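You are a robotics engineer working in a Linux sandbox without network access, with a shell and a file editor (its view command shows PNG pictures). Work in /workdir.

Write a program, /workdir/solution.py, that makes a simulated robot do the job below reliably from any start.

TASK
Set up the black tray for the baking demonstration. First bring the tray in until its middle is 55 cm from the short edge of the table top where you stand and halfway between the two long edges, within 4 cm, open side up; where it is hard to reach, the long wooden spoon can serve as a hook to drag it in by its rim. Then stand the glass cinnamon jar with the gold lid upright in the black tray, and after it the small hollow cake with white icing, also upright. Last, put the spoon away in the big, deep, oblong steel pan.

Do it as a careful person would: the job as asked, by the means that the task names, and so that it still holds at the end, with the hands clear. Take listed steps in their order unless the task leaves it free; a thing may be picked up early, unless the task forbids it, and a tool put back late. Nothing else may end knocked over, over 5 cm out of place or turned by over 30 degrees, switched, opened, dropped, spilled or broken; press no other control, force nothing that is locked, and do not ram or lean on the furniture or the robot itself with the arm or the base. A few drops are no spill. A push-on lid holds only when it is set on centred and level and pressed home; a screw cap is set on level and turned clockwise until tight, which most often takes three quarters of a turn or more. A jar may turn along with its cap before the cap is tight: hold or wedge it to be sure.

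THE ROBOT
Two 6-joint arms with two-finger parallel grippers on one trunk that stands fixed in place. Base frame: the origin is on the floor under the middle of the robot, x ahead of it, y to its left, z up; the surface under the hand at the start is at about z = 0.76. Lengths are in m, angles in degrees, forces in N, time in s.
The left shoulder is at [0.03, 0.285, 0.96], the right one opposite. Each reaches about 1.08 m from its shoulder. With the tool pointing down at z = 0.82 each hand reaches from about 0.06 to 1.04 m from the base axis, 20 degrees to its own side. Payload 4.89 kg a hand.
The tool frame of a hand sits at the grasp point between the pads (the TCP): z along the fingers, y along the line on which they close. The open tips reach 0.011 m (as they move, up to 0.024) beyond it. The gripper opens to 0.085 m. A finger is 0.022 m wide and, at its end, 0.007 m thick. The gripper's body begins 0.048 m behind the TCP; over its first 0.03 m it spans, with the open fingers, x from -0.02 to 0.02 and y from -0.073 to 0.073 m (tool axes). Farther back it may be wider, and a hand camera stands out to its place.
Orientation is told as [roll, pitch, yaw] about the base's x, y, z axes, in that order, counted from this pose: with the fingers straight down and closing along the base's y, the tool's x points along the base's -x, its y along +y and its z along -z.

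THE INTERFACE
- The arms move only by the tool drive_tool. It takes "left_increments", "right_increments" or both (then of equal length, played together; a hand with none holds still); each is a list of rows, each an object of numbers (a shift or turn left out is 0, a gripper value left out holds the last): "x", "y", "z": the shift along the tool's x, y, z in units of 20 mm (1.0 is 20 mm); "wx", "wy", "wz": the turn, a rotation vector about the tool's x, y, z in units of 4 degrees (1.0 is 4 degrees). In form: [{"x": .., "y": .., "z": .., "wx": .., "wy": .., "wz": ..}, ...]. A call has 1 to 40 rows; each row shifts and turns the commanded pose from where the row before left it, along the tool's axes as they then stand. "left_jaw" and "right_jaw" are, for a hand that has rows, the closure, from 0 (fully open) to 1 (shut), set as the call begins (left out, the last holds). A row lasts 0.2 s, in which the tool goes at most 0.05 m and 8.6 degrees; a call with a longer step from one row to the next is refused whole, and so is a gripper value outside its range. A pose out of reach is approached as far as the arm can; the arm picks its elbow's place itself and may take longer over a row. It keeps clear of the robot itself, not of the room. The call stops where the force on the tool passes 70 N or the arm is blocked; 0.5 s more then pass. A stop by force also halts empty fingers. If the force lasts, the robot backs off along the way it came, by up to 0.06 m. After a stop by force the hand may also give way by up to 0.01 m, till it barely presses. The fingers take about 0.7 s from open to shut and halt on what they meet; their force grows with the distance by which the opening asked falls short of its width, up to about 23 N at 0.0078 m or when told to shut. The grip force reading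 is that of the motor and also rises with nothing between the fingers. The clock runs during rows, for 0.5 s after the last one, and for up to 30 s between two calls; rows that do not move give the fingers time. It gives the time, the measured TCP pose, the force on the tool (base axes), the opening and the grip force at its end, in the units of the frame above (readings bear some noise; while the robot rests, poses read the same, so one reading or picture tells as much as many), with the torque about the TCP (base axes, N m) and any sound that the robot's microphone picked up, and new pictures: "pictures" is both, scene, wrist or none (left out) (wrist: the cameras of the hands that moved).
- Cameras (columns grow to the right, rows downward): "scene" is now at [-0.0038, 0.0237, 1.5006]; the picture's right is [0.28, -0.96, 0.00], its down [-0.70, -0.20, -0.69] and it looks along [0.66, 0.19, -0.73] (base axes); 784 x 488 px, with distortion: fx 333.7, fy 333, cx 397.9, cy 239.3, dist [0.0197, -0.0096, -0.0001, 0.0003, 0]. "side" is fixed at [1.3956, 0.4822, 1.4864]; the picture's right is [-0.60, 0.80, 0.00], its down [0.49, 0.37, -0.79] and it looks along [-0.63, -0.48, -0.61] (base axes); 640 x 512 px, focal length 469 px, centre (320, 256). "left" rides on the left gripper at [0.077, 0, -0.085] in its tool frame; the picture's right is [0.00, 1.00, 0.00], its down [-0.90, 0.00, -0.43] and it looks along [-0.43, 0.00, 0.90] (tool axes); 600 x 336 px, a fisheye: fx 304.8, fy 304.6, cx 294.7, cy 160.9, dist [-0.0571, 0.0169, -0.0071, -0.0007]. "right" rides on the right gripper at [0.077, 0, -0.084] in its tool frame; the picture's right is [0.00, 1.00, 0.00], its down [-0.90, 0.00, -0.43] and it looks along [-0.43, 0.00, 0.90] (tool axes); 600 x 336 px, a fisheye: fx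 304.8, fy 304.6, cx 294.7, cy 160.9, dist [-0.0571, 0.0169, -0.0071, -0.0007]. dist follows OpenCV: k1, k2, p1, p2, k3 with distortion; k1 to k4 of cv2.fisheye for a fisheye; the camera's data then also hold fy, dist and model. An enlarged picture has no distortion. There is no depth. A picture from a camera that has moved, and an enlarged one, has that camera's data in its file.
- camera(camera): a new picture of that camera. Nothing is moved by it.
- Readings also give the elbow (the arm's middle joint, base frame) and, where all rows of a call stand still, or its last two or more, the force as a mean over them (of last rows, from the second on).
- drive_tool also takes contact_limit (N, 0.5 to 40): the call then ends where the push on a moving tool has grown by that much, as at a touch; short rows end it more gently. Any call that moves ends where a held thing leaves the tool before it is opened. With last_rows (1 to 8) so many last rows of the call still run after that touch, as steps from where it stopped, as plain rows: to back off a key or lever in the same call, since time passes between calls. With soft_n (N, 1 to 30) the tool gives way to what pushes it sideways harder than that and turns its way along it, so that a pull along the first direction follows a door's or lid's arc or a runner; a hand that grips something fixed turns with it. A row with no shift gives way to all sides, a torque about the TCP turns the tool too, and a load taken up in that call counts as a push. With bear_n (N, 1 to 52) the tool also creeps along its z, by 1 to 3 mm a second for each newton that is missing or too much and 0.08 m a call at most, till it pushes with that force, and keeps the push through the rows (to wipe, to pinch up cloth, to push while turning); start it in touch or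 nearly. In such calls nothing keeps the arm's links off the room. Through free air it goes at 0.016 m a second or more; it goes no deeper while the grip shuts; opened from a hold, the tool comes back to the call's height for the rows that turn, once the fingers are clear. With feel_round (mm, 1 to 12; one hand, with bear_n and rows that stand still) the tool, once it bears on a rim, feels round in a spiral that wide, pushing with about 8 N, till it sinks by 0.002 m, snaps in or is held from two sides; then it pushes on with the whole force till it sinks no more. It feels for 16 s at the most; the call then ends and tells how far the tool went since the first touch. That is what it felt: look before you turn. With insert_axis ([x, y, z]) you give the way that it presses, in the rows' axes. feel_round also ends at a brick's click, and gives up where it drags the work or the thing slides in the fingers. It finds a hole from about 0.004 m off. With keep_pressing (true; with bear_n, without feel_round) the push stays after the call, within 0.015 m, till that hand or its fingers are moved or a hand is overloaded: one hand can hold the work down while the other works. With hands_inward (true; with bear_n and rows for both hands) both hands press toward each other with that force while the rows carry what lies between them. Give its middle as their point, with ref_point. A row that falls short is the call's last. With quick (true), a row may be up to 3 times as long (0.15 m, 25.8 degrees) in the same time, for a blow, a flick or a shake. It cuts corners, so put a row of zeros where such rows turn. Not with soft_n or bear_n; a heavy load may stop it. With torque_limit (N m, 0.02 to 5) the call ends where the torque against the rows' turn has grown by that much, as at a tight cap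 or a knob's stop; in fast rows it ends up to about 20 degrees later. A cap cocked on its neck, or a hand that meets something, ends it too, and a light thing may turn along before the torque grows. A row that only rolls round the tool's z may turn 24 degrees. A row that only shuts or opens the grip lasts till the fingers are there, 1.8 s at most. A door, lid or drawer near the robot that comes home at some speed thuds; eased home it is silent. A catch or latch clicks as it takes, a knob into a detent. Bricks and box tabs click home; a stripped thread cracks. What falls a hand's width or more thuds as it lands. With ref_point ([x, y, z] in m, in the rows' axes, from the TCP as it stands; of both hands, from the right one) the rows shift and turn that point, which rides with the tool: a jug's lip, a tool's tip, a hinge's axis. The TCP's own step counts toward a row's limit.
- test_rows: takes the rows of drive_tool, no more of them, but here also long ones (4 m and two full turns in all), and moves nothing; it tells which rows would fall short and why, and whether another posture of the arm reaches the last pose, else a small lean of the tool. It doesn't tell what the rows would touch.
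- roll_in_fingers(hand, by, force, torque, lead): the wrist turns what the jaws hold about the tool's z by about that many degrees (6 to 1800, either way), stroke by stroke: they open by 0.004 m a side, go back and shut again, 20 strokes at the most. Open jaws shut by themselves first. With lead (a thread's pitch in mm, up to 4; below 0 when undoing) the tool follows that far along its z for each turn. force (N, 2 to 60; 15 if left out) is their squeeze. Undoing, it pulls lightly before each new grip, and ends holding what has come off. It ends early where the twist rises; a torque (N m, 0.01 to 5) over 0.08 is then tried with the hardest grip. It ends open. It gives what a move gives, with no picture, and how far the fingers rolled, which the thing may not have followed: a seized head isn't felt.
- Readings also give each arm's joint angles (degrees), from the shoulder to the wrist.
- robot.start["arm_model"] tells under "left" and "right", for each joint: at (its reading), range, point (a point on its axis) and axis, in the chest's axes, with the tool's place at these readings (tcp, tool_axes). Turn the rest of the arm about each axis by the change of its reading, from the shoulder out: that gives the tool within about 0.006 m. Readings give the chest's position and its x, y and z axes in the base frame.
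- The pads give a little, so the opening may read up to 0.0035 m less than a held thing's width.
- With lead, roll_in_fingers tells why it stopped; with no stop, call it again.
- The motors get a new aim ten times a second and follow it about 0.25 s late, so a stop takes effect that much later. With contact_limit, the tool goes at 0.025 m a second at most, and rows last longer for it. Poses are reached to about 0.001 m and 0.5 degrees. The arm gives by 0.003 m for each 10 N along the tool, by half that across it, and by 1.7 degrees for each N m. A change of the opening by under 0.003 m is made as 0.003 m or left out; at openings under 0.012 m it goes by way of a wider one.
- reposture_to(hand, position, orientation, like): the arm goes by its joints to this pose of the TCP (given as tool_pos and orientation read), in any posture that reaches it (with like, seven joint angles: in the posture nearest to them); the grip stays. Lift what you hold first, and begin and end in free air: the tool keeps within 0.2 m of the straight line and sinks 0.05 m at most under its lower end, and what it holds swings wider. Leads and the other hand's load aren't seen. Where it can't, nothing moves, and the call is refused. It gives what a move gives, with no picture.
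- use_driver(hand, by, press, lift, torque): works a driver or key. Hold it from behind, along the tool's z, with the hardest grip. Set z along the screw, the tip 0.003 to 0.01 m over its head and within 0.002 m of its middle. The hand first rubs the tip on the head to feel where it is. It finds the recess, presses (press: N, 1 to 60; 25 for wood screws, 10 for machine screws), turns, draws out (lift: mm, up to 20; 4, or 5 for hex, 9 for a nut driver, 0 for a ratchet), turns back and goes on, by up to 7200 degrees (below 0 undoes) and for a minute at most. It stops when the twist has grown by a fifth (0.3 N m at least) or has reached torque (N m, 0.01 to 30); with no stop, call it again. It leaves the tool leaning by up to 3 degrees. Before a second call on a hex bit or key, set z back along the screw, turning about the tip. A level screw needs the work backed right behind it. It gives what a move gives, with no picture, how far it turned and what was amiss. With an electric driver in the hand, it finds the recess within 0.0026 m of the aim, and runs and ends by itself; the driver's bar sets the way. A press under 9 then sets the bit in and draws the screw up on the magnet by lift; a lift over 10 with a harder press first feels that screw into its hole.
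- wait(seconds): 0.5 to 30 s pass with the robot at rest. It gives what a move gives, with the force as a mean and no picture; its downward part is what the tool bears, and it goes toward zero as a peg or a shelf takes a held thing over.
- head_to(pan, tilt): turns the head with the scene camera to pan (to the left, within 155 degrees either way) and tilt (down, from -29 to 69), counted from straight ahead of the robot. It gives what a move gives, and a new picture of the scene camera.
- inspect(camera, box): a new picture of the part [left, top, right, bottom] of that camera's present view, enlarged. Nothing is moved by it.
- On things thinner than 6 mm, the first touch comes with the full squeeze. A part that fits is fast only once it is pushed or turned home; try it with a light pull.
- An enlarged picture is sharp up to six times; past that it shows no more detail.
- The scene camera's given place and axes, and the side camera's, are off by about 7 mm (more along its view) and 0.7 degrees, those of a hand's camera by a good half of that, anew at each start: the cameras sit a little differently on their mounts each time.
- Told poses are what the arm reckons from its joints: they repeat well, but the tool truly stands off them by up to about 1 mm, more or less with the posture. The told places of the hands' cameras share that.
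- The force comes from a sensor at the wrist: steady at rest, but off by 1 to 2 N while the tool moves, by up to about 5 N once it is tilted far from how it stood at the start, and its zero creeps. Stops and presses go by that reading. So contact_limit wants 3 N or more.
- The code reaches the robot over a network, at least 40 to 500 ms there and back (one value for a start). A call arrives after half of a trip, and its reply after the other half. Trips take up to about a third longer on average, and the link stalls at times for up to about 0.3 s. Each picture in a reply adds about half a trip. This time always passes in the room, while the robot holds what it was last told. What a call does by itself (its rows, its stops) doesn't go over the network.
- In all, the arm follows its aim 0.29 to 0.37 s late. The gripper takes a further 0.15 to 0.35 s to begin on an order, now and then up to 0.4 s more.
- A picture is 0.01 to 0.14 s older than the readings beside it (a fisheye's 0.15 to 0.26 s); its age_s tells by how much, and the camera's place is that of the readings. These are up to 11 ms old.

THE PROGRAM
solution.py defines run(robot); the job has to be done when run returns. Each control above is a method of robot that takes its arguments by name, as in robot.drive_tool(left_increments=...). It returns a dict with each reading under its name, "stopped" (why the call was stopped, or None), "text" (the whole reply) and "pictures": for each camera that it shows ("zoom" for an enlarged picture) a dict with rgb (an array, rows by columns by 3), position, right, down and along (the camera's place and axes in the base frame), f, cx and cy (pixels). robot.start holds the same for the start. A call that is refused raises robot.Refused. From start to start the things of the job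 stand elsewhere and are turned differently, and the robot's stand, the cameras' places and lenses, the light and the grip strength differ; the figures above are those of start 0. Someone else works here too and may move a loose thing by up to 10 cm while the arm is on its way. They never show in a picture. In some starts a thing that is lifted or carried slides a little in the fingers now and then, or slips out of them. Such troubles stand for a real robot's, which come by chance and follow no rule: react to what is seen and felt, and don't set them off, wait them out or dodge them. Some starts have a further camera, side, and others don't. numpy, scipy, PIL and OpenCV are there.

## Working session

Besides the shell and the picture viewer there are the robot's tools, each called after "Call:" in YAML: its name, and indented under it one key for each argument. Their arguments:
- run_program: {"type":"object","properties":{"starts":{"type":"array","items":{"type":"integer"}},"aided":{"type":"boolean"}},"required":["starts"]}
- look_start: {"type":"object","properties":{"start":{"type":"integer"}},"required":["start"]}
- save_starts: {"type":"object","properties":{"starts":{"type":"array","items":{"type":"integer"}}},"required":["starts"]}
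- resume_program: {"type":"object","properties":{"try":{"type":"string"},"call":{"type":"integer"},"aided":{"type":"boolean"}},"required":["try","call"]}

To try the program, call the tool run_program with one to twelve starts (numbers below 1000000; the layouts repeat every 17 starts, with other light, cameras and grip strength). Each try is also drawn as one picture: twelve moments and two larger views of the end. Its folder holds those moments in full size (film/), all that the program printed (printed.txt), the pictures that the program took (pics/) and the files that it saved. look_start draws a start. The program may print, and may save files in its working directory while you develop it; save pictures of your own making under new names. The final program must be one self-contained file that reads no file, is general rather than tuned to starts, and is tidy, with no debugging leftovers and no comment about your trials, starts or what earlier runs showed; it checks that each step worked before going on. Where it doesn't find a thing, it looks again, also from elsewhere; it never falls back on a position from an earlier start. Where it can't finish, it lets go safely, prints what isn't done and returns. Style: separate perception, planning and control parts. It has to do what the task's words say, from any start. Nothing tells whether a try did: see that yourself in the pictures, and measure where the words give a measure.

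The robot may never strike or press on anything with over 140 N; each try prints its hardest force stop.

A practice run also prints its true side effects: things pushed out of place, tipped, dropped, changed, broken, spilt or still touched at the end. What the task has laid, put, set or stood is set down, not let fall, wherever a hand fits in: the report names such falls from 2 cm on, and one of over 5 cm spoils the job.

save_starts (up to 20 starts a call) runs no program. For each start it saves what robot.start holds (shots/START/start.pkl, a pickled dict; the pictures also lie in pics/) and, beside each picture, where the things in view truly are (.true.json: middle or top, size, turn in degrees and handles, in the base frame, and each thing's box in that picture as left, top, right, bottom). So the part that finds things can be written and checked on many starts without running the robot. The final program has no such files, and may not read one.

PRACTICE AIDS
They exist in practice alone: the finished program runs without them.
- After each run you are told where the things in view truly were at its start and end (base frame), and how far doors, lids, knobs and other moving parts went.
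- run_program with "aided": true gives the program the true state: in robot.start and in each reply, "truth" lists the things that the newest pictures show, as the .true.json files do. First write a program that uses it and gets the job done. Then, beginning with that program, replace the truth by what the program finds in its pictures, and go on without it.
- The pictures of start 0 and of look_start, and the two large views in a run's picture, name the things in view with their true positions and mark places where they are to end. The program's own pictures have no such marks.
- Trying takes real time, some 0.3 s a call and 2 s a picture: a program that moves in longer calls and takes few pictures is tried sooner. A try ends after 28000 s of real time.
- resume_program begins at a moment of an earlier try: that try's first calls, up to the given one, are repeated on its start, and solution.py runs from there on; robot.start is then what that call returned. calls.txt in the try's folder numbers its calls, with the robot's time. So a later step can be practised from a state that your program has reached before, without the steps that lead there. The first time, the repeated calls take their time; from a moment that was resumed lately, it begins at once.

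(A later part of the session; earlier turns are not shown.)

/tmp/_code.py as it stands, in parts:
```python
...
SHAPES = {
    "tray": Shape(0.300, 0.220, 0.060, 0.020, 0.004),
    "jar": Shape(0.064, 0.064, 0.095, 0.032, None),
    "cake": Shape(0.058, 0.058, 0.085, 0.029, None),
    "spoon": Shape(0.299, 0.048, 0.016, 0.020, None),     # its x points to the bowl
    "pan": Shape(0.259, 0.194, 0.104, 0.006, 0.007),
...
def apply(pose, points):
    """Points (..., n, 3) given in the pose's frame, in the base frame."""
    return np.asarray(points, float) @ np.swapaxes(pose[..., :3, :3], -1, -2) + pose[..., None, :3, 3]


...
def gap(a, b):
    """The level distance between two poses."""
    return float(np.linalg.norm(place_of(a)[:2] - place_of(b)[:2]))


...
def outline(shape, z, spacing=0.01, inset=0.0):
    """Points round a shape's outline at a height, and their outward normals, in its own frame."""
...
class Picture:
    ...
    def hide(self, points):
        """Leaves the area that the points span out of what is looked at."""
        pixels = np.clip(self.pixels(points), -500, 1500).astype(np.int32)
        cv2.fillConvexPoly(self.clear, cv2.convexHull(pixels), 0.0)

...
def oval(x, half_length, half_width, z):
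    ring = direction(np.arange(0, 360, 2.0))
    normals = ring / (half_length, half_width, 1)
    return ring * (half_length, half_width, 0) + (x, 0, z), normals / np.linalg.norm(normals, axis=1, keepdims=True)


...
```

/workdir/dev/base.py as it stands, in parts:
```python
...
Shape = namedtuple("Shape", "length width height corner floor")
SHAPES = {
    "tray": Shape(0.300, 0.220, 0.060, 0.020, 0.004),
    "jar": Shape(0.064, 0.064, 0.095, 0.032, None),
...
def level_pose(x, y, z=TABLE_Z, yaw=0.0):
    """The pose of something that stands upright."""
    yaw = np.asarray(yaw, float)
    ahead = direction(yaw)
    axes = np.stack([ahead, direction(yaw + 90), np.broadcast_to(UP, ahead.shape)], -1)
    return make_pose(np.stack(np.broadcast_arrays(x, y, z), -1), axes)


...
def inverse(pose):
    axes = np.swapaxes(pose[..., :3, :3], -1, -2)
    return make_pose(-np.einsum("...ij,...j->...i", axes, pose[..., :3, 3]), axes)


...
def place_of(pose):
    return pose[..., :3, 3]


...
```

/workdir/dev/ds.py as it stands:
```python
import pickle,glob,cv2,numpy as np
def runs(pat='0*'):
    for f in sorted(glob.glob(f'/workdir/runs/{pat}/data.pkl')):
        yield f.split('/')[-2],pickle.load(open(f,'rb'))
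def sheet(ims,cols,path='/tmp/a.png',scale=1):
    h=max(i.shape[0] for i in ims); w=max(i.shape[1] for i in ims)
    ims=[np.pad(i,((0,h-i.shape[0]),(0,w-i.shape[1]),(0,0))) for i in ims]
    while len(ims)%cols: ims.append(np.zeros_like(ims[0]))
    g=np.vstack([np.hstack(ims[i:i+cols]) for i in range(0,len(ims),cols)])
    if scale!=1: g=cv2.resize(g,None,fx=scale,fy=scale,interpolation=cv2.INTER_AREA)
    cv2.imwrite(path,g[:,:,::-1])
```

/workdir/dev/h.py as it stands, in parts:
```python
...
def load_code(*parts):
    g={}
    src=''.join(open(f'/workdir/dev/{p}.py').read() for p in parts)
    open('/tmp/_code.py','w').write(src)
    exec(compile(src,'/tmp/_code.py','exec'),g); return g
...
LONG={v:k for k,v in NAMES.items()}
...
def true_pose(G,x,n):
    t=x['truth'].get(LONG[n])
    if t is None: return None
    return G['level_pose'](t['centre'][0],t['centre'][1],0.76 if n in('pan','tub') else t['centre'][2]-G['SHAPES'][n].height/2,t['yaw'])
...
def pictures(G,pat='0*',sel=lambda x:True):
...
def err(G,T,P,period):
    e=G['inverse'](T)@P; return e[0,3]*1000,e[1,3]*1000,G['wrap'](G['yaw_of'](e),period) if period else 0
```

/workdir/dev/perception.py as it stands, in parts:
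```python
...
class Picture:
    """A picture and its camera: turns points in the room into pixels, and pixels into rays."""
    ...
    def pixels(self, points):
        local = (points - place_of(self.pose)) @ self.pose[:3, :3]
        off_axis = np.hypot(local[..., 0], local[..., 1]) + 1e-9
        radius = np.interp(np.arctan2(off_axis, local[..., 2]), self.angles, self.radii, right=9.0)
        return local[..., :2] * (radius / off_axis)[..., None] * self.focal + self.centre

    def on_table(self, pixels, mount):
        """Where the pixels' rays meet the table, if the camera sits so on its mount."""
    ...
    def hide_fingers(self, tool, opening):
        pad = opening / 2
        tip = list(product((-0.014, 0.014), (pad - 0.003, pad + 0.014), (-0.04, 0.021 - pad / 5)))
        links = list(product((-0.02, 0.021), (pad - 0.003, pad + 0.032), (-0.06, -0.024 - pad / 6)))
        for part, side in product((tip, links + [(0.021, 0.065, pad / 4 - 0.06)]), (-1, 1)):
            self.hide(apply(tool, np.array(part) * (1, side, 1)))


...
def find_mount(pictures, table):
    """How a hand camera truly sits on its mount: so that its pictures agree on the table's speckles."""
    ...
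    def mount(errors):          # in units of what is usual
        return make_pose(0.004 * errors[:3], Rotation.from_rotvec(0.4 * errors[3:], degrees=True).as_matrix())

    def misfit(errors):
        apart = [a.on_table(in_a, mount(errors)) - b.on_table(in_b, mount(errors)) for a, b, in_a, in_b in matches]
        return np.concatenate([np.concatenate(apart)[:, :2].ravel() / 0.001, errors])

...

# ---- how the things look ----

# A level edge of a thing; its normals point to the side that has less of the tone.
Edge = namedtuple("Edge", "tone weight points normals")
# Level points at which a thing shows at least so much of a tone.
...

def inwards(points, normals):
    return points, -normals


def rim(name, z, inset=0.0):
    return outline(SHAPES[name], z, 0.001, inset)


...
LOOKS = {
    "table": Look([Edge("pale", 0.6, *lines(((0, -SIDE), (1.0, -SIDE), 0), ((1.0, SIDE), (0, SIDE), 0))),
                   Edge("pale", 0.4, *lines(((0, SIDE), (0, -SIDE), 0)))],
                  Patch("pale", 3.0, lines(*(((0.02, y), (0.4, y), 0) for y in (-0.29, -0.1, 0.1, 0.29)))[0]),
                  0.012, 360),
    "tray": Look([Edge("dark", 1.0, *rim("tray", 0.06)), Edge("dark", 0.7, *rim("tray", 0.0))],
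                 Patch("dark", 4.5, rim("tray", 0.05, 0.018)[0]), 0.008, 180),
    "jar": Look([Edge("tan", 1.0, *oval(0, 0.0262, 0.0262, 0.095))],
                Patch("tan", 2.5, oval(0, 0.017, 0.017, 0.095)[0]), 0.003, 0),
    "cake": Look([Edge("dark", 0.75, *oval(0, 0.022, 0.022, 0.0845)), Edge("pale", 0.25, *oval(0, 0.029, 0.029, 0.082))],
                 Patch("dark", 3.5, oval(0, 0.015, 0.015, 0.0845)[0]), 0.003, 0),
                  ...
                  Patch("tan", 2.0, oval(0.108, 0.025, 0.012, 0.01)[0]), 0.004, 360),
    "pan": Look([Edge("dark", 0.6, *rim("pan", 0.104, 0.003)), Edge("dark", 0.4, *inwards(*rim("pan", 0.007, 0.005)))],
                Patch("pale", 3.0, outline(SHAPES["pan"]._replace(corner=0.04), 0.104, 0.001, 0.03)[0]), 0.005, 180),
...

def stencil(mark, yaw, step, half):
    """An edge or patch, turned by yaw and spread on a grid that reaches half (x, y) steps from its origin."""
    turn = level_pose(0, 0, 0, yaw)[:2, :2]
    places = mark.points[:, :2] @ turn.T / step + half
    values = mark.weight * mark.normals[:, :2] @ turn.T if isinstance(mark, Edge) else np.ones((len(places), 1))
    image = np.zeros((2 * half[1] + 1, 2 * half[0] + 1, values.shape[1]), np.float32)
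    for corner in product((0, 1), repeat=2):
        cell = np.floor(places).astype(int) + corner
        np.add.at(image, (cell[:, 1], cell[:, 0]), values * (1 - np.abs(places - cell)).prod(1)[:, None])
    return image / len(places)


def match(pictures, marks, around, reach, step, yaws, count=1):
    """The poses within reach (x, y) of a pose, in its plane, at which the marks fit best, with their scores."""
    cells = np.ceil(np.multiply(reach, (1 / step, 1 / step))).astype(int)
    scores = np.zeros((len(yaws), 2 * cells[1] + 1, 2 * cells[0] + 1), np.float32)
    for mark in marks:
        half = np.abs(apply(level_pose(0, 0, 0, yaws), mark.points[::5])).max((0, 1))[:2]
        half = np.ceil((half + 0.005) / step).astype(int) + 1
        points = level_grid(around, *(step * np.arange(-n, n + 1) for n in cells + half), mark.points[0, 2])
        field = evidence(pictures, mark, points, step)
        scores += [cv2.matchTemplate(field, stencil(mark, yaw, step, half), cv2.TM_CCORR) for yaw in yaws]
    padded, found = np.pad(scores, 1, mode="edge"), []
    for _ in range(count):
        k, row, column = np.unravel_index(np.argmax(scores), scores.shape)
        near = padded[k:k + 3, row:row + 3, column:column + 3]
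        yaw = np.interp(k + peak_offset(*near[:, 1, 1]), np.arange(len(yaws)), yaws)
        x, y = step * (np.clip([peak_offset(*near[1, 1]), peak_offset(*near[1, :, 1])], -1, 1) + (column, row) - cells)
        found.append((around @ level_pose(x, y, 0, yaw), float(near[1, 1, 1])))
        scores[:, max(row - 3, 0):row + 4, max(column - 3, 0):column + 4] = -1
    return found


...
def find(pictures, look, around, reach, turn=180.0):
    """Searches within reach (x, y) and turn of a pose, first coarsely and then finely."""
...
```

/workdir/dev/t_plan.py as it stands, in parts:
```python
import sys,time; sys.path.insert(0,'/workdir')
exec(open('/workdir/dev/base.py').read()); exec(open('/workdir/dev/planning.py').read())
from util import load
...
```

View /tmp/a.png

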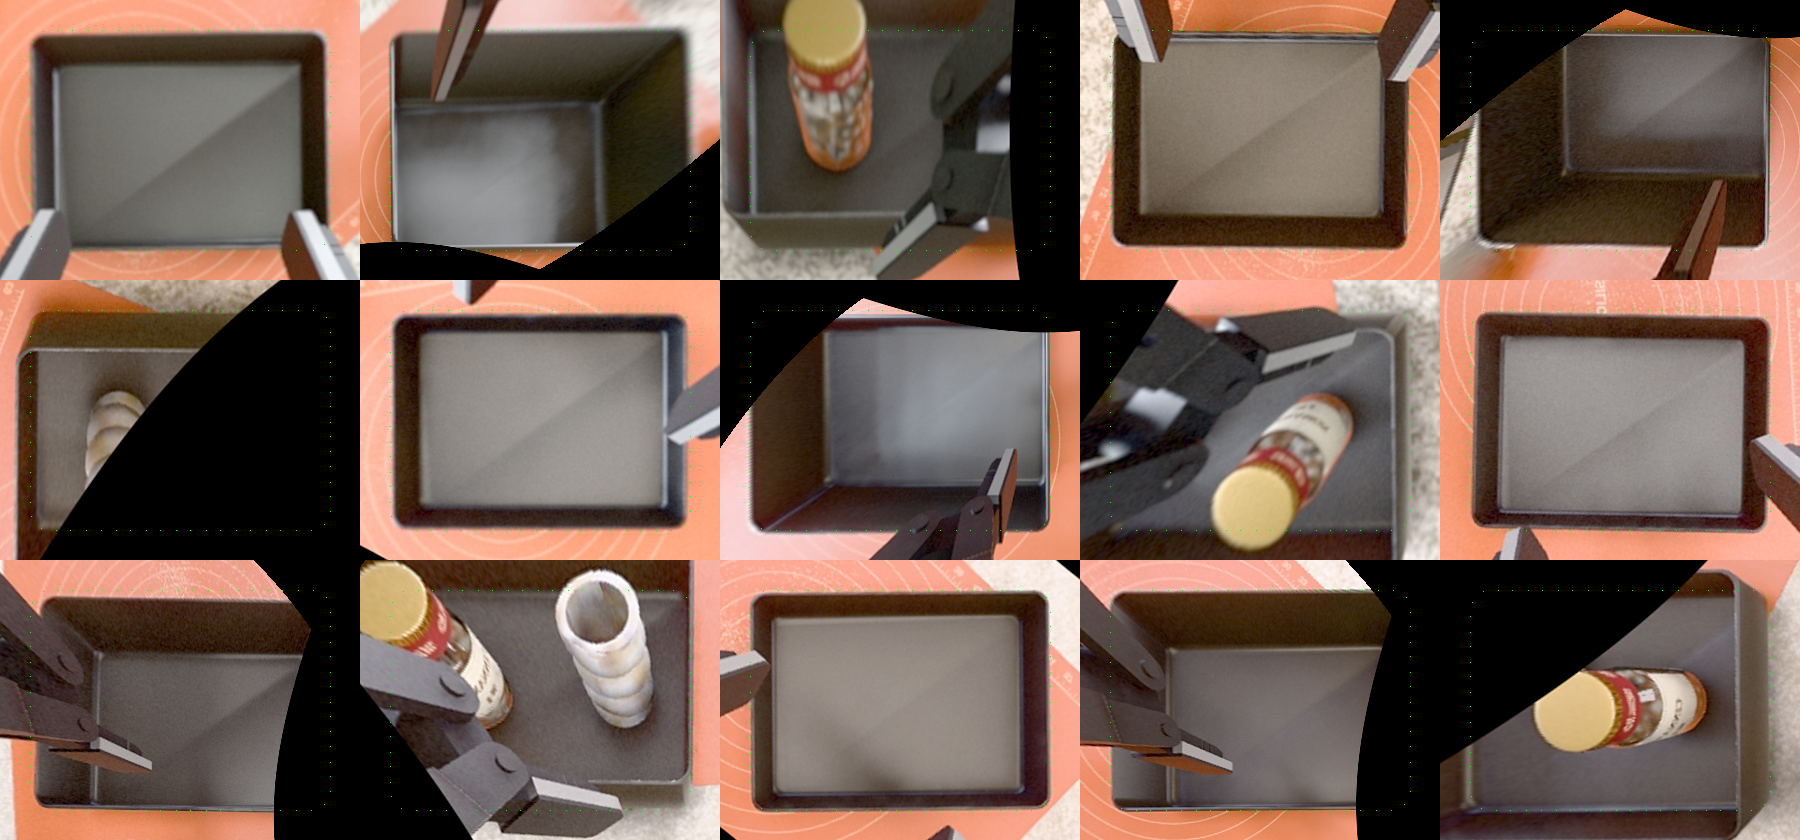

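```bash
cd /workdir && python - <<'E'
s=open('dev/base.py').read()
s=s.replace('"tray": Shape(0.300, 0.220, 0.060, 0.020, 0.004)','"tray": Shape(0.297, 0.217, 0.060, 0.012, 0.004)')
open('dev/base.py','w').write(s)
s=open('dev/perception.py').read()
s=s.replace('''# A level edge of a thing; its normals point to the side that has less of the tone.
Edge = namedtuple("Edge", "tone weight points normals")''','''# A level edge of a thing; its normals point to the side that has less of the tone. The edges of a wall's
# face have a facing: their normals point towards the camera (1) or away (-1), offset from the wall's middle.
Edge = namedtuple("Edge", "tone weight points normals facing offset", defaults=(0, 0.0))''')
s=s.replace('''def inwards(points, normals):
    return points, -normals


''','')
s=s.replace('''[Edge("dark", 1.0, *rim("tray", 0.06)), Edge("dark", 0.7, *rim("tray", 0.0))],''','''[Edge("dark", 0.6, *rim("tray", 0.06, 0.002), -1, 0.002), Edge("dark", 0.4, *rim("tray", 0.002, 0.002), 1, 0.002)],''')
s=s.replace('''rim("tray", 0.05, 0.018)[0]''','''rim("tray", 0.05, 0.008)[0]''')
s=s.replace('''[Edge("dark", 0.6, *rim("pan", 0.104, 0.003)), Edge("dark", 0.4, *inwards(*rim("pan", 0.007, 0.005)))],''','''[Edge("dark", 0.6, *rim("pan", 0.104, 0.001), -1, -0.002), Edge("dark", 0.4, *rim("pan", 0.007, 0.002), 1, 0.003)],''')
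a=s.index('def stencil('); b=s.index('def match(')
s=s[:a]+'''def stencil(mark, yaw, camera, step, half):
    """An edge or patch, turned by yaw and spread on a grid that reaches half (x, y) steps from its origin."""
    turn = level_pose(0, 0, 0, yaw)[:2, :2]
    places, values = mark.points[:, :2] @ turn.T, np.ones((len(mark.points), 1))
    if isinstance(mark, Edge):
        normals = mark.normals[:, :2] @ turn.T
        if mark.facing:
            normals *= mark.facing * np.sign(((camera - places) * normals).sum(1, keepdims=True))
        places, values = places + mark.offset * normals, mark.weight * normals
    places = places / step + half
    image = np.zeros((2 * half[1] + 1, 2 * half[0] + 1, values.shape[1]), np.float32)
    for corner in product((0, 1), repeat=2):
        cell = np.floor(places).astype(int) + corner
        np.add.at(image, (cell[:, 1], cell[:, 0]), values * (1 - np.abs(places - cell)).prod(1)[:, None])
    return image / len(places)


'''+s[b:]
s=s.replace('''    for mark in marks:
        half = np.abs(''','''    camera = place_of(inverse(around) @ pictures[0].pose)[:2]
    for mark in marks:
        half = np.abs(''').replace('stencil(mark, yaw, step, half), cv2','stencil(mark, yaw, camera, step, half), cv2').replace('(half + 0.005) / step','(half + 0.008) / step')
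a=s.index('    def misfit(errors):'); b=s.index('# ---- how the things look')
s=s[:a]+'''    def apart(errors):          # in mm
        return 1000 * np.concatenate([a.on_table(in_a, mount(errors)) - b.on_table(in_b, mount(errors))
                                      for a, b, in_a, in_b in matches])[:, :2]

    errors = np.zeros(6)
    for tolerance in (20.0, 5.0, 2.0, 1.0, 1.0):      # matches on things that stand on the table drop out
        trust = 0.4 / (1 + (apart(errors) ** 2).sum(1, keepdims=True) / tolerance ** 2)
        errors = least_squares(lambda e: np.append(trust * apart(e), e), errors).x
    return mount(errors)


'''+s[b:]
open('dev/perception.py','w').write(s)
E
cat > /tmp/t2.py <<'E'
import sys; sys.path.insert(0,'/workdir/dev')
from h import *
G=load_code('base','perception','planning'); globals().update(G)
for n,d in runs('0*'):
    MM={'scene':np.eye(4)}
    for side in('left','right'):
        out=[]
        for extra in ((),('view spoon','view pan','pre spoon','pre jar')):
            Ps=[];tags=[]
            for x in d['data']:
                if (x['tag']=='survey' or x['tag'] in extra) and x['cam']==side:
                    P=Picture(x['pic']); P.hide_fingers(*x['hands'][side]); Ps.append(P)
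            t=time.time(); M=find_mount(Ps,d['table']); out+=[len(Ps),(M[:3,3]*1000).round(1),Rotation.from_matrix(M[:3,:3]).as_rotvec(degrees=True).round(2),f'{time.time()-t:.1f}s']
        print(n,side,*out); MM[side]=M
    pickle.dump(MM,open(f'/workdir/runs/{n}/mounts.pkl','wb'))
E
python /tmp/t2.py; python /tmp/t4.py; python /tmp/t5.py
```

```text
004_start1 left 3 [1.4 2.3 0.3] [-0.33  0.31  0.01] 0.4s 7 [1.7 1.9 0.2] [-0.37  0.26 -0.02] 1.9s
004_start1 right 3 [-2.   0.7  0.9] [-0.32 -0.27  0.04] 0.3s 3 [-2.   0.7  0.9] [-0.32 -0.27  0.04] 0.3s
004_start3 left 3 [-0.  -0.8 -5.5] [-0.11  0.18 -0.02] 0.3s 7 [-0.2 -0.7 -9.8] [-0.08  0.21 -0.12] 1.9s
004_start3 right 3 [-8.1  3.7  5.1] [-0.06 -0.29 -0.03] 0.3s 3 [-8.1  3.7  5.1] [-0.06 -0.29 -0.03] 0.3s
004_start5 left 3 [ 2.3 -1.4  0.5] [-0.32 -0.14  0.01] 0.3s 3 [ 2.3 -1.4  0.5] [-0.32 -0.14  0.01] 0.3s
004_start5 right 3 [-4.9 -0.1  3.8] [-0.11  0.04 -0.03] 0.3s 7 [-4.9 -0.2  4.8] [-0.11  0.03  0.03] 1.9s
008_start24 left 3 [-1.4 -1.7 -2.2] [-0.24 -0.23  0.15] 0.3s 7 [-1.2 -2.7 -2.6] [-0.37 -0.26  0.28] 1.9s
008_start24 right 3 [-3.   2.7  5. ] [-0.01 -0.31  0.04] 0.3s 3 [-3.   2.7  5. ] [-0.01 -0.31  0.04] 0.3s
008_start25 left 3 [ 1.4  3.8 -6.5] [ 0.07 -0.07  0.01] 0.4s 4 [ 1.1  3.7 -8.6] [ 0.06 -0.04 -0.4 ] 0.7s
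008_start25 right 3 [-3.8 -2.9 -1.8] [-0.02  0.09 -0.02] 0.4s 6 [-4.2 -3.2 -4. ] [-0.05  0.14  0.3 ] 1.4s
008_start27 left 3 [ 4.4  0.3 -2.4] [-0.34  0.13  0.01] 0.3s 5 [ 4.6  0.1 -5.2] [-0.36  0.1  -0.41] 0.9s
008_start27 right 3 [ 1.9  2.4 -3.3] [ 0.08 -0.25  0.05] 0.3s 5 [ 1.8  2.7 -3.2] [ 0.13 -0.23 -0.31] 0.9s
008_start29 left 3 [-0.5 -1.6  3.4] [ 0.27 -0.07  0.03] 0.3s 4 [-0.2 -1.8  4.8] [ 0.24 -0.11 -0.39] 0.5s
008_start29 right 3 [-1.6 -2.1 -0.8] [ 0.09 -0.12 -0.08] 0.3s 6 [-1.9 -2.  -2.1] [ 0.1  -0.09  0.15] 1.3s
008_start31 left 3 [ 0.2 -0.2 -0.4] [-0.43 -0.3   0.01] 0.3s 4 [-0.  -0.5 -1. ] [-0.47 -0.27 -0.13] 0.5s
008_start31 right 3 [-0.2  0.5 -3.5] [ 0.27 -0.15 -0.  ] 0.3s 6 [ 0.7 -0.4 -2.7] [ 0.17 -0.25  0.12] 1.4s
008_start33 left 3 [ 3.6  0.4 -1.5] [-0.19 -0.11  0.08] 0.3s 8 [ 3.8  0.3 -2.7] [-0.19 -0.13 -0.17] 2.5s
008_start33 right 3 [-1.6 -2.8  5.3] [ 0.13 -0.    0.03] 0.3s 4 [-1.4 -2.7  7.1] [ 0.15 -0.03 -0.16] 0.5s
start1:0 table -2 10 0.1 s0.57 | tray 20 2 s0.45 | jar 8 0 s0.75 | cake 19 0 s0.64 | spoon 16 0 s0.46 | pan 9 -0 s0.48 | tub 21 -0 s0.78
start3:0 table 0 3 -0.1 s0.71 | tray 4 -1 s0.58 | jar 3 0 s0.77 | cake 9 0 s0.62 | spoon 7 0 s0.46 | pan 3 -0 s0.62 | tub 9 0 s0.77
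start5:0 table -9 7 0.5 s0.56 | tray 19 2 s0.56 | jar 10 0 s0.78 | cake 18 0 s0.61 | spoon 409 95 s0.27 | pan 37 1 s0.39 | tub 10 -0 s0.76
start24:0 table -15 3 0.2 s0.64 | tray 10 0 s0.57 | jar 8 0 s0.75 | cake 5 0 s0.61 | spoon 14 2 s0.35 | pan 7 0 s0.49 | tub 10 0 s0.75
start25:0 table -18 -8 0.2 s0.48 | tray 27 1 s0.55 | jar 17 0 s0.77 | cake 17 0 s0.65 | spoon 18 1 s0.41 | pan 15 0 s0.49 | tub 17 1 s0.64
start27:0 table -1 14 -0.1 s0.53 | tray 8 0 s0.46 | jar 11 0 s0.66 | cake 12 0 s0.65 | spoon 5 -1 s0.42 | pan 5 -0 s0.55 | tub 5 -0 s0.70
start29:0 table -2 -3 0.6 s0.75 | tray 2 1 s0.41 | jar 5 0 s0.74 | cake 13 0 s0.57 | spoon 3 -0 s0.43 | pan 3 1 s0.40 | tub 3 0 s0.66
start31:0 table -11 -5 0.5 s0.69 | tray 4 -0 s0.40 | jar 4 0 s0.78 | cake 7 0 s0.64 | spoon 11 5 s0.31 | pan 9 1 s0.38 | tub 9 1 s0.71
start33:0 table -11 5 -0.2 s0.53 | tray 15 1 s0.55 | jar 11 0 s0.74 | cake 7 0 s0.65 | spoon 9 -0 s0.44 | pan 9 -0 s0.54 | tub 8 0 s0.69
('tray', 'view tray') 27 err med 2.2 max 3.4 mean [-0.6  0.8] yaw max 0.6 score min 0.66 med 0.73 share min 0.79 false max 0.28 t 0.18 []
('tray', 'pre tray') 9 err med 4.7 max 8.1 mean [-0.8  1.2] yaw max 2.4 score min 0.32 med 0.40 share min 0.54 false max 0.17 t 0.36 ['start3:9 7', 'start24:9 8', 'start25:9 8', 'start27:9 5', 'start33:9 5']
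('tray', 'near tray') 9 err med 8.6 max 29.2 mean [-4.  -0.6] yaw max 5.7 score min 0.23 med 0.35 share min 0.41 false max 0.12 t 0.37 ['start1:10 6', 'start3:10 7', 'start5:10 9', 'start24:10 7', 'start25:10 5', 'start27:10 9', 'start29:10 9', 'start31:10 11', 'start33:10 29']
('jar', 'pre jar') 9 err med 1.0 max 2.2 mean [-0.4  0.1] yaw max 0.0 score min 0.72 med 0.75 share min 1.00 false max 0.45 t 0.01 []
('jar', 'near jar') 9 err med 0.8 max 1.8 mean [-0.3  0.3] yaw max 0.0 score min 0.67 med 0.73 share min 1.00 false max 0.23 t 0.01 []
('tray', 'over jar') 9 err med 17.9 max 137.5 mean [-20.1  -2.6] yaw max 15.5 score min 0.14 med 0.45 share min 0.47 false max 0.23 t 0.28 ['start1:19 138', 'start3:19 18', 'start5:19 112', 'start25:19 5', 'start27:19 61', 'start31:19 109']
('tray', 'placed jar') 9 err med 1.6 max 4.3 mean [-0.3  0.8] yaw max 0.3 score min 0.61 med 0.63 share min 0.62 false max 0.30 t 0.20 ['start25:22 4']
('jar', 'placed jar') 9 err med 1.2 max 2.8 mean [-0.4  0.2] yaw max 0.0 score min 0.75 med 0.78 share min 1.00 false max 0.32 t 0.01 []
('cake', 'pre cake') 10 err med 1.3 max 4.0 mean [0.4 0.6] yaw max 0.0 score min 0.50 med 0.61 share min 1.00 false max 0.27 t 0.02 ['start27:23 4']
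('cake', 'near cake') 10 err med 1.3 max 4.8 mean [0.6 0.6] yaw max 0.0 score min 0.45 med 0.55 share min 1.00 false max 0.27 t 0.02 ['start27:24 5']
('tray', 'over cake') 9 err med 1.7 max 3.2 mean [-0.2  0.3] yaw max 1.1 score min 0.18 med 0.40 share min 0.26 false max 0.25 t 0.32 []
('tray', 'placed cake') 9 err med 1.6 max 4.6 mean [-0.6 -0.1] yaw max 0.9 score min 0.27 med 0.62 share min 0.43 false max 0.27 t 0.20 ['start3:39 5']
('cake', 'placed cake') 9 err med 1.4 max 2.4 mean [0.2 0.3] yaw max 0.0 score min 0.52 med 0.66 share min 1.00 false max 0.32 t 0.02 []
('pan', 'view pan') 9 err med 1.2 max 1.7 mean [ 0.2 -0.7] yaw max 0.5 score min 0.44 med 0.52 share min 0.91 false max 0.46 t 0.27 []
('spoon', 'view spoon') 10 err med 1.3 max 2.0 mean [-1.  -0.4] yaw max 0.4 score min 0.57 med 0.60 share min 0.87 false max 0.24 t 0.28 []
('tub', 'view spoon') 10 err med 1.3 max 1.8 mean [ 0.6 -0.7] yaw max 1.0 score min 0.52 med 0.69 share min 0.34 false max 0.44 t 0.08 []
('spoon', 'pre spoon') 10 err med 1.0 max 1.3 mean [ 0.  -0.5] yaw max 0.5 score min 0.58 med 0.62 share min 0.74 false max 0.23 t 0.42 []
('spoon', 'near spoon') 10 err med 1.2 max 1.6 mean [ 0.4 -0.5] yaw max 0.4 score min 0.58 med 0.62 share min 0.72 false max 0.18 t 0.44 []
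('pan', 'over spoon') 9 err med 1.4 max 2.3 mean [-0.3 -0.4] yaw max 1.2 score min 0.39 med 0.48 share min 0.54 false max 0.26 t 0.41 []
('spoon', 'placed spoon') 9 err med 1.3 max 1.8 mean [0.6 0. ] yaw max 0.7 score min 0.57 med 0.61 share min 0.75 false max 0.37 t 0.42 []
('pan', 'placed spoon') 9 err med 1.7 max 1.9 mean [ 0.4 -0.8] yaw max 0.7 score min 0.38 med 0.47 share min 0.63 false max 0.25 t 0.31 []
```

```bash
cd /workdir && cat > /tmp/t6.py <<'E'
import sys; sys.path.insert(0,'/workdir/dev')
from h import *
G=load_code('base','perception','planning'); globals().update(G)
def score(items,edges,step=0.001,turn=np.array([-.7,-.35,0,.35,.7])):
    out=[];es=[]
    for P,T in items:
        p,s=match([P],edges,T,0.005,step,turn)[0]; out.append(s); es.append(gap(p,T))
    return np.mean(out),np.mean(es)*1000
it=[(P,true_pose(G,x,'tray')) for n,d,x,P in pictures(G,'008*',sel=lambda x:x['tag'] in('view tray','pre tray')) if n[-2:] in(':8',':9')]
for z in(0.056,0.058,0.06,0.062):
    print('top',z,*['%.3f/%.1f'%score(it,[Edge('dark',1,*rim('tray',z,ins),-1,off)],0.0015) for ins,off in ((0.001,0.002),(0.002,0.002),(0.003,0.002),(0.002,0.001))])
for z in(0.0,0.003,0.006):
    print('foot',z,*['%.3f/%.1f'%score(it,[Edge('dark',1,*rim('tray',z,ins),1,off)],0.0015) for ins,off in ((0.002,0.002),(0.002,0.004),(0.004,0.002),(0.004,0.004))])
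it=[(P,true_pose(G,x,'cake')) for n,d,x,P in pictures(G,'0*',sel=lambda x:x['tag'] in('pre cake','placed cake'))]
for z in(0.081,0.083,0.085):
    print('hole',z,*['%.3f/%.1f'%score(it,[Edge('dark',1,*oval(0,r,r,z))],0.0007,np.zeros(1)) for r in (0.0205,0.021,0.0215,0.022,0.0225)])
it=[(P,true_pose(G,x,'jar')) for n,d,x,P in pictures(G,'0*',sel=lambda x:x['tag'] in('pre jar','placed jar'))]
for z in(0.093,0.095):
    print('lid',z,*['%.3f/%.1f'%score(it,[Edge('tan',1,*oval(0,r,r,z))],0.0007,np.zeros(1)) for r in (0.0255,0.026,0.0265,0.027)])
it=[(P,true_pose(G,x,'pan')) for n,d,x,P in pictures(G,'008*',sel=lambda x:x['tag'] in('view pan','placed spoon'))]
for z in(0.102,0.104,0.106):
    print('pan top',z,*['%.3f/%.1f'%score(it,[Edge('dark',1,*rim('pan',z,ins),-1,off)]) for ins,off in ((0.0,-0.002),(0.001,-0.002),(0.002,-0.002),(0.003,-0.002))])
for z in(0.007,):
    print('pan foot',z,*['%.3f/%.1f'%score(it,[Edge('dark',1,*rim('pan',z,ins),1,off)]) for ins,off in ((0.001,0.001),(0.002,0.002),(0.002,0.003),(0.003,0.003),(0.003,0.005))])
E
python /tmp/t6.py
```

```text
top 0.056 0.493/3.5 0.496/4.8 0.501/4.8 0.494/5.0
top 0.058 0.491/2.6 0.485/3.0 0.499/3.7 0.489/3.8
top 0.06 0.475/2.6 0.470/2.8 0.487/2.7 0.482/2.5
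top 0.062 0.422/3.5 0.447/3.5 0.474/3.6 0.469/3.3
foot 0.0 0.456/5.3 0.412/6.7 0.428/6.2 0.381/5.9
foot 0.003 0.473/5.0 0.430/5.4 0.468/5.8 0.428/5.7
foot 0.006 0.488/3.6 0.473/4.9 0.485/5.0 0.447/5.5
hole 0.081 0.495/2.6 0.503/2.7 0.530/3.1 0.616/3.3 0.707/3.3
hole 0.083 0.505/2.5 0.526/2.4 0.588/2.1 0.688/2.0 0.759/2.1
hole 0.085 0.522/2.7 0.566/1.9 0.659/1.5 0.741/1.3 0.770/1.3
lid 0.093 0.595/1.2 0.704/1.1 0.765/1.0 0.789/1.0
lid 0.095 0.672/1.4 0.752/1.3 0.787/1.2 0.791/1.2
pan top 0.102 0.464/0.9 0.405/1.1 0.338/2.7 0.322/4.2
pan top 0.104 0.457/1.1 0.465/1.0 0.397/1.2 0.336/3.1
pan top 0.106 0.372/1.4 0.459/1.2 0.460/1.2 0.389/1.7
pan foot 0.007 0.316/3.3 0.491/2.1 0.462/2.8 0.410/2.9 0.390/2.6
```

```bash
cd /workdir && sed -i 's/oval(0, 0.022, 0.022, 0.0845)/oval(0, 0.0223, 0.0223, 0.085)/; s/oval(0, 0.0262, 0.0262, 0.095)/oval(0, 0.0267, 0.0267, 0.095)/; s/rim("tray", 0.06, 0.002), -1, 0.002/rim("tray", 0.059, 0.002), -1, 0.002/; s/rim("tray", 0.002, 0.002), 1, 0.002/rim("tray", 0.005, 0.002), 1, 0.002/; s/rim("pan", 0.007, 0.002), 1, 0.003/rim("pan", 0.007, 0.002), 1, 0.002/' dev/perception.py && cat > /tmp/t3.py <<'E'
import sys; sys.path.insert(0,'/workdir/dev')
from h import *
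G=load_code('base','perception','planning'); globals().update(G)
ims=[]
for n,d,x,P in pictures(G,'0*',sel=lambda x:x['tag'] in('pre tray',)):
    T=true_pose(G,x,'tray'); r=find([P],LOOKS['tray'],T,0.05,20); print(n,np.round(err(G,T,r.pose,180),1),round(r.score,2),round(r.share,2))
    im=(255*(x['pic']['rgb']/255.)**.6).astype(np.uint8)
    for e in LOOKS['tray'].edges:
        for uv in P.pixels(apply(T,e.points[::6])): cv2.circle(im,(int(round(uv[0])),int(round(uv[1]))),1,(0,255,0),-1)
    ims.append(im)
sheet(ims,3)
E
python /tmp/t3.py
```

```text
start1:9 [ 1.7 -1.6  0.6] 0.44 0.68
start3:9 [-3.8  3.9 -0.3] 0.62 0.78
start5:9 [-1.8 -2.1  0.3] 0.56 0.65
start24:9 [-2.5  3.   1. ] 0.41 0.7
start25:9 [ 0.9 -3.   0.8] 0.41 0.71
start27:9 [2.2 4.7 1. ] 0.49 0.68
start29:9 [-0.2  2.2  1.8] 0.49 0.55
start31:9 [14.3  2.   0.1] 0.5 0.56
start33:9 [-3.1  1.3  0.1] 0.54 0.55
```

View /tmp/a.png

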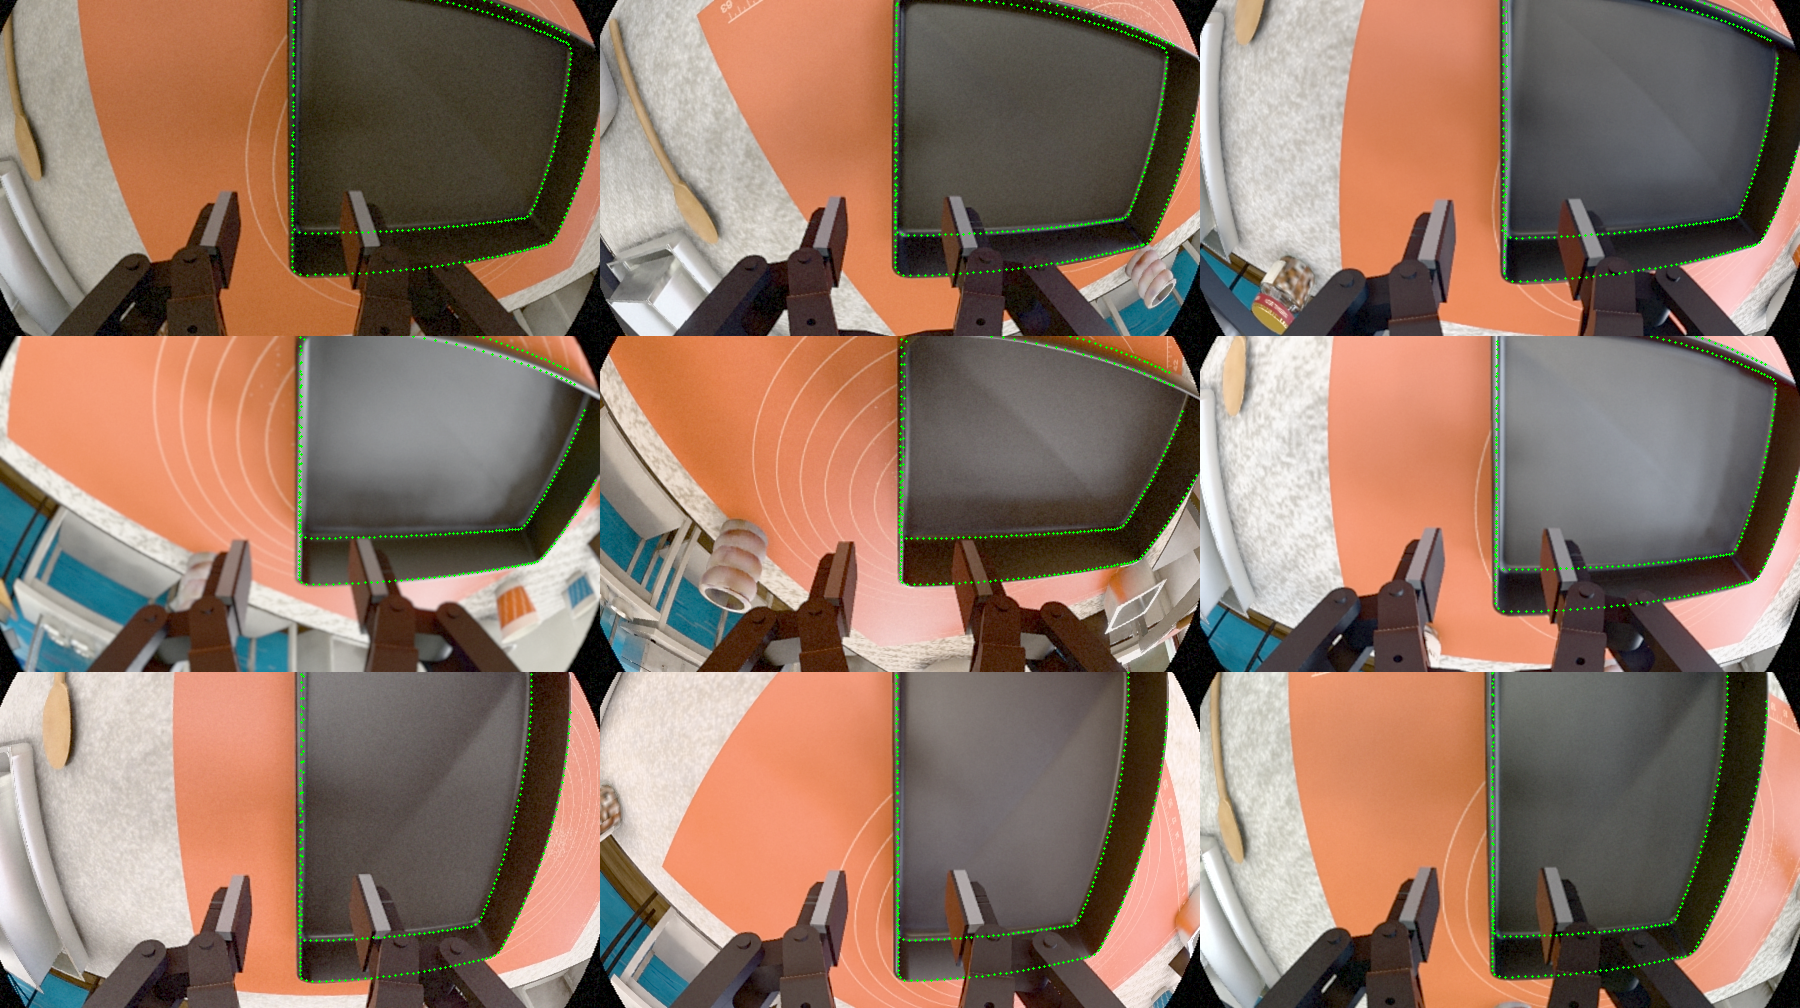

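```bash
cd /workdir && grep -n -A14 "^grip spoon" runs/008_start33/log.txt | head -40 | cut -c1-260; cat > /tmp/t7.py <<'E'
import sys; sys.path.insert(0,'/workdir/dev')
from h import *
G=load_code('base','perception','planning'); globals().update(G)
rng=np.random.default_rng(0)
for tag,held,k in(('over jar','jar','tray'),('over cake','cake','tray'),('over spoon','spoon','pan')):
    out=[]
    for n,d,x,P in pictures(G,sel=lambda x:x['cam']!='scene' and x['tag']==tag):
        t=x['truth'][LONG[held]]; H=true_pose(G,x,held)
        P.hide(apply(H,np.vstack([outline(SHAPES[held],z,0.01,-0.005)[0] for z in(-0.005,SHAPES[held].height+0.005)])))
        T=true_pose(G,x,k); r=find([P],LOOKS[k],T@level_pose(*rng.uniform(-.05,.05,2),0,rng.uniform(-10,10)),0.12,30); r0=find([P],LOOKS[k],T,0.005,2)
        out.append(f'{gap(T,r.pose)*1000:.0f}/{r.score:.2f}/{r.share:.2f}/{r0.score:.2f}')
    print(tag,*out)
for k in('jar','cake','spoon'):
  for tag in('at '+k,'lifted '+k,'over '+k):
    out=[]
    for n,d,x,P in pictures(G,sel=lambda x:x['cam']!='scene' and x['tag']==tag):
        T=true_pose(G,x,k); r=find([P],LOOKS[k],T,0.02,8); e=err(G,T,r.pose,LOOKS[k].period)
        out.append(f'{e[0]:.0f},{e[1]:.0f},{e[2]:.0f}/{r.score:.2f}/{r.share:.1f}')
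    print(tag,*out)
E
python /tmp/t7.py
```

```text
144:grip spoon left t 178.4 w 0.0112 g 23.0 F [0.1, 0.2, -0.5]
145-  [91] drive_tool {left: 7} t=180.1 p=[0.5774, 0.138, 0.8904] w=0.0 g=18.4 F=[-0.4, 0.2, -0.6] STOP stopped in row 6 (left hand): the held thing left the tool; the commanded pose is now the 
146-  [92] drive_tool {left: 1, pictures: wrist} t=181.0 p=[0.5776, 0.138, 0.8903] w=0.0 g=18.9 F=[0.0, 0.4, -0.1]
147-      truth stop spoon spoon [0.578, 0.15, 0.768] -> [0.581, 0.155, 0.768] yaw -90.0 -90.0 tilt 13
148-stop spoon left t 181.0 w 0.0 g 18.9 F [0.0, 0.4, -0.1]
149-  [93] drive_tool {left: 4} t=182.6 p=[0.5776, 0.138, 0.8902] w=0.0 g=18.3 F=[-0.2, 0.2, -0.5]
150-up lost
151-  [94] drive_tool {left: 1, pictures: wrist} t=183.5 p=[0.5776, 0.138, 0.8902] w=0.0 g=18.6 F=[-0.4, -0.2, -0.2]
152-lifted spoon left t 183.5 w 0.0 g 18.6 F [-0.4, -0.2, -0.2]
153-  [95] wait {seconds: 2} t=186.1
154-  [96] drive_tool {left: 1, pictures: wrist} t=187.0 p=[0.5776, 0.138, 0.8902] w=0.0 g=18.5 F=[-0.2, 0.0, -0.8]
155-lost spoon left t 187.0 w 0.0 g 18.5 F [-0.2, 0.0, -0.8]
156-  [97] drive_tool {left: 1, left_jaw: 0.482} t=188.8 p=[0.5776, 0.138, 0.8902] w=0.0437 g=0.1 F=[-0.2, 0.2, -0.6]
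157-  [98] drive_tool {left: 13, left_jaw: 0.0} t=192.1 p=[0.4586, 0.4805, 1.1624] w=0.0851 g=0.0 F=[0.2, -0.3, -0.2]
158-  [99] camera {camera: scene} t=None
--
174:grip spoon left t 208.7 w 0.0112 g 22.8 F [-0.8, -0.4, -0.1]
175-  [110] drive_tool {left: 7} t=210.9 p=[0.5797, 0.1422, 0.9095] w=0.0112 g=22.9 F=[-0.5, 0.1, -0.8]
176-up None
177-  [111] drive_tool {left: 1, pictures: wrist} t=211.8 p=[0.5797, 0.1422, 0.9094] w=0.0112 g=22.7 F=[-0.5, 0.1, -0.8]
178-      truth lifted spoon spoon [0.581, 0.155, 0.768] -> [0.579, 0.155, 0.893] yaw -90.0 -90.0 tilt 13
179-lifted spoon left t 211.8 w 0.0112 g 22.7 F [-0.5, 0.1, -0.8]
180-  [112] drive_tool {left: 16} t=215.7 p=[0.393, -0.1396, 0.9101] w=0.0112 g=22.4 F=[0.2, -0.4, -0.7]
181-across None
182-  [113] drive_tool {left: 1, pictures: wrist} t=216.6 p=[0.393, -0.14, 0.9099] w=0.0112 g=22.5 F=[0.0, 0.1, -0.3]
183-      truth over spoon spoon [0.579, 0.155, 0.893] -> [0.4, -0.129, 0.893] yaw -90.0 -125.0 tilt 12
184-over spoon left t 216.6 w 0.0112 g 22.5 F [0.0, 0.1, -0.3]
185-  [114] camera {camera: scene} t=None
186-  [115] drive_tool {left: 22, contact_limit: 4.0} t=221.9 p=[0.3928, -0.1406, 0.8075] w=0.0112 g=23.1 F=[0.3, -0.3, -0.4]
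187-left 0.0008821826861908666
188-  [116] drive_tool {left: 13, contact_limit: 3.0} t=224.9 p=[0.3928, -0.1404, 0.7929] w=0.0112 g=23.1 F=[0.0, 0.0, 0.2] STOP stopped in row 12 (left hand): the force on the tool changed by as much as was asked; the 
over jar 1/0.64/0.51/0.65 0/0.64/0.43/0.64 0/0.72/0.52/0.70 2/0.62/0.56/0.63 5/0.72/0.52/0.71 1/0.63/0.48/0.64 2/0.70/0.53/0.70 63/0.41/0.37/0.55 1/0.69/0.47/0.69
over cake 1/0.67/0.57/0.67 1/0.22/0.15/0.23 0/0.54/0.40/0.54 1/0.31/0.22/0.31 2/0.61/0.42/0.61 1/0.52/0.36/0.52 2/0.30/0.21/0.30 1/0.29/0.46/0.29 1/0.73/0.50/0.73
over spoon 1/0.22/0.24/0.22 1/0.61/0.51/0.61 116/0.17/0.25/0.22 1/0.56/0.50/0.56 1/0.59/0.48/0.60 0/0.58/0.50/0.59 1/0.26/0.23/0.26 1/0.22/0.23/0.22 2/0.52/0.43/0.52
at jar -2,1,0/0.58/0.9 -0,1,0/0.58/1.0 0,-1,0/0.70/0.7 -1,4,0/0.34/0.8 -1,1,0/0.44/0.7 2,1,0/0.42/1.0 5,2,0/0.61/0.8 -2,-1,0/0.70/0.8 -0,1,0/0.60/0.8
lifted jar -2,0,0/0.50/0.5 -1,1,0/0.56/0.7 -0,-2,0/0.38/0.3 -3,5,0/0.32/0.4 -21,-9,0/0.09/0.6 2,0,0/0.34/0.6 6,4,0/0.30/0.4 -2,-2,0/0.45/0.4 -0,2,0/0.52/0.5
over jar -2,1,0/0.57/0.5 -1,1,0/0.52/0.7 1,-4,0/0.37/0.3 -10,7,0/0.12/0.6 -1,-1,0/0.42/0.4 3,0,0/0.31/0.6 4,-2,0/0.39/0.4 -2,-2,0/0.57/0.6 -1,2,0/0.56/0.5
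at cake -1,0,0/0.57/0.9 1,-0,0/0.59/1.0 2,0,0/0.55/1.0 0,-0,0/0.55/0.7 1,1,0/0.57/0.9 2,2,0/0.49/0.9 4,6,0/0.43/1.0 0,-1,0/0.55/0.9 -4,-6,0/0.20/1.0 1,1,0/0.59/0.6
lifted cake -0,3,0/0.36/0.5 1,0,0/0.41/0.8 3,1,0/0.28/0.7 -6,-1,0/0.29/0.5 3,-1,0/0.39/0.5 -1,4,0/0.39/0.6 4,1,0/0.37/0.8 2,-1,0/0.31/0.5 -21,-19,0/0.17/0.5 -1,5,0/0.33/0.3
over cake 1,3,0/0.34/0.5 3,-5,0/0.49/0.6 -7,-0,0/0.27/0.5 4,-1,0/0.44/0.5 1,3,0/0.38/0.6 1,4,0/0.23/0.9 1,-0,0/0.45/0.5 -9,-21,0/0.12/0.5 -3,5,0/0.25/0.3
at spoon 0,-0,0/0.61/0.6 2,0,0/0.63/0.6 0,0,0/0.63/0.5 0,-1,-0/0.63/0.6 -0,-1,0/0.59/0.6 2,1,0/0.65/0.6 2,-1,0/0.66/0.5 1,-1,0/0.64/0.6 1,-1,-0/0.65/0.6 0,-1,0/0.62/0.6
lifted spoon 1,-1,0/0.42/0.4 2,-2,2/0.42/0.4 2,-0,0/0.39/0.3 1,-2,1/0.47/0.4 -1,-2,1/0.46/0.4 1,-0,1/0.46/0.4 1,-1,1/0.44/0.4 1,-1,1/0.46/0.4 0,-1,0/0.60/0.5 1,-1,0/0.44/0.4
over spoon 0,-3,1/0.46/0.4 1,-1,1/0.50/0.4 2,0,0/0.37/0.3 1,-3,2/0.49/0.4 -0,-3,1/0.47/0.5 1,0,-0/0.45/0.4 2,-3,1/0.48/0.4 1,-1,1/0.43/0.4 2,-1,0/0.44/0.4
```

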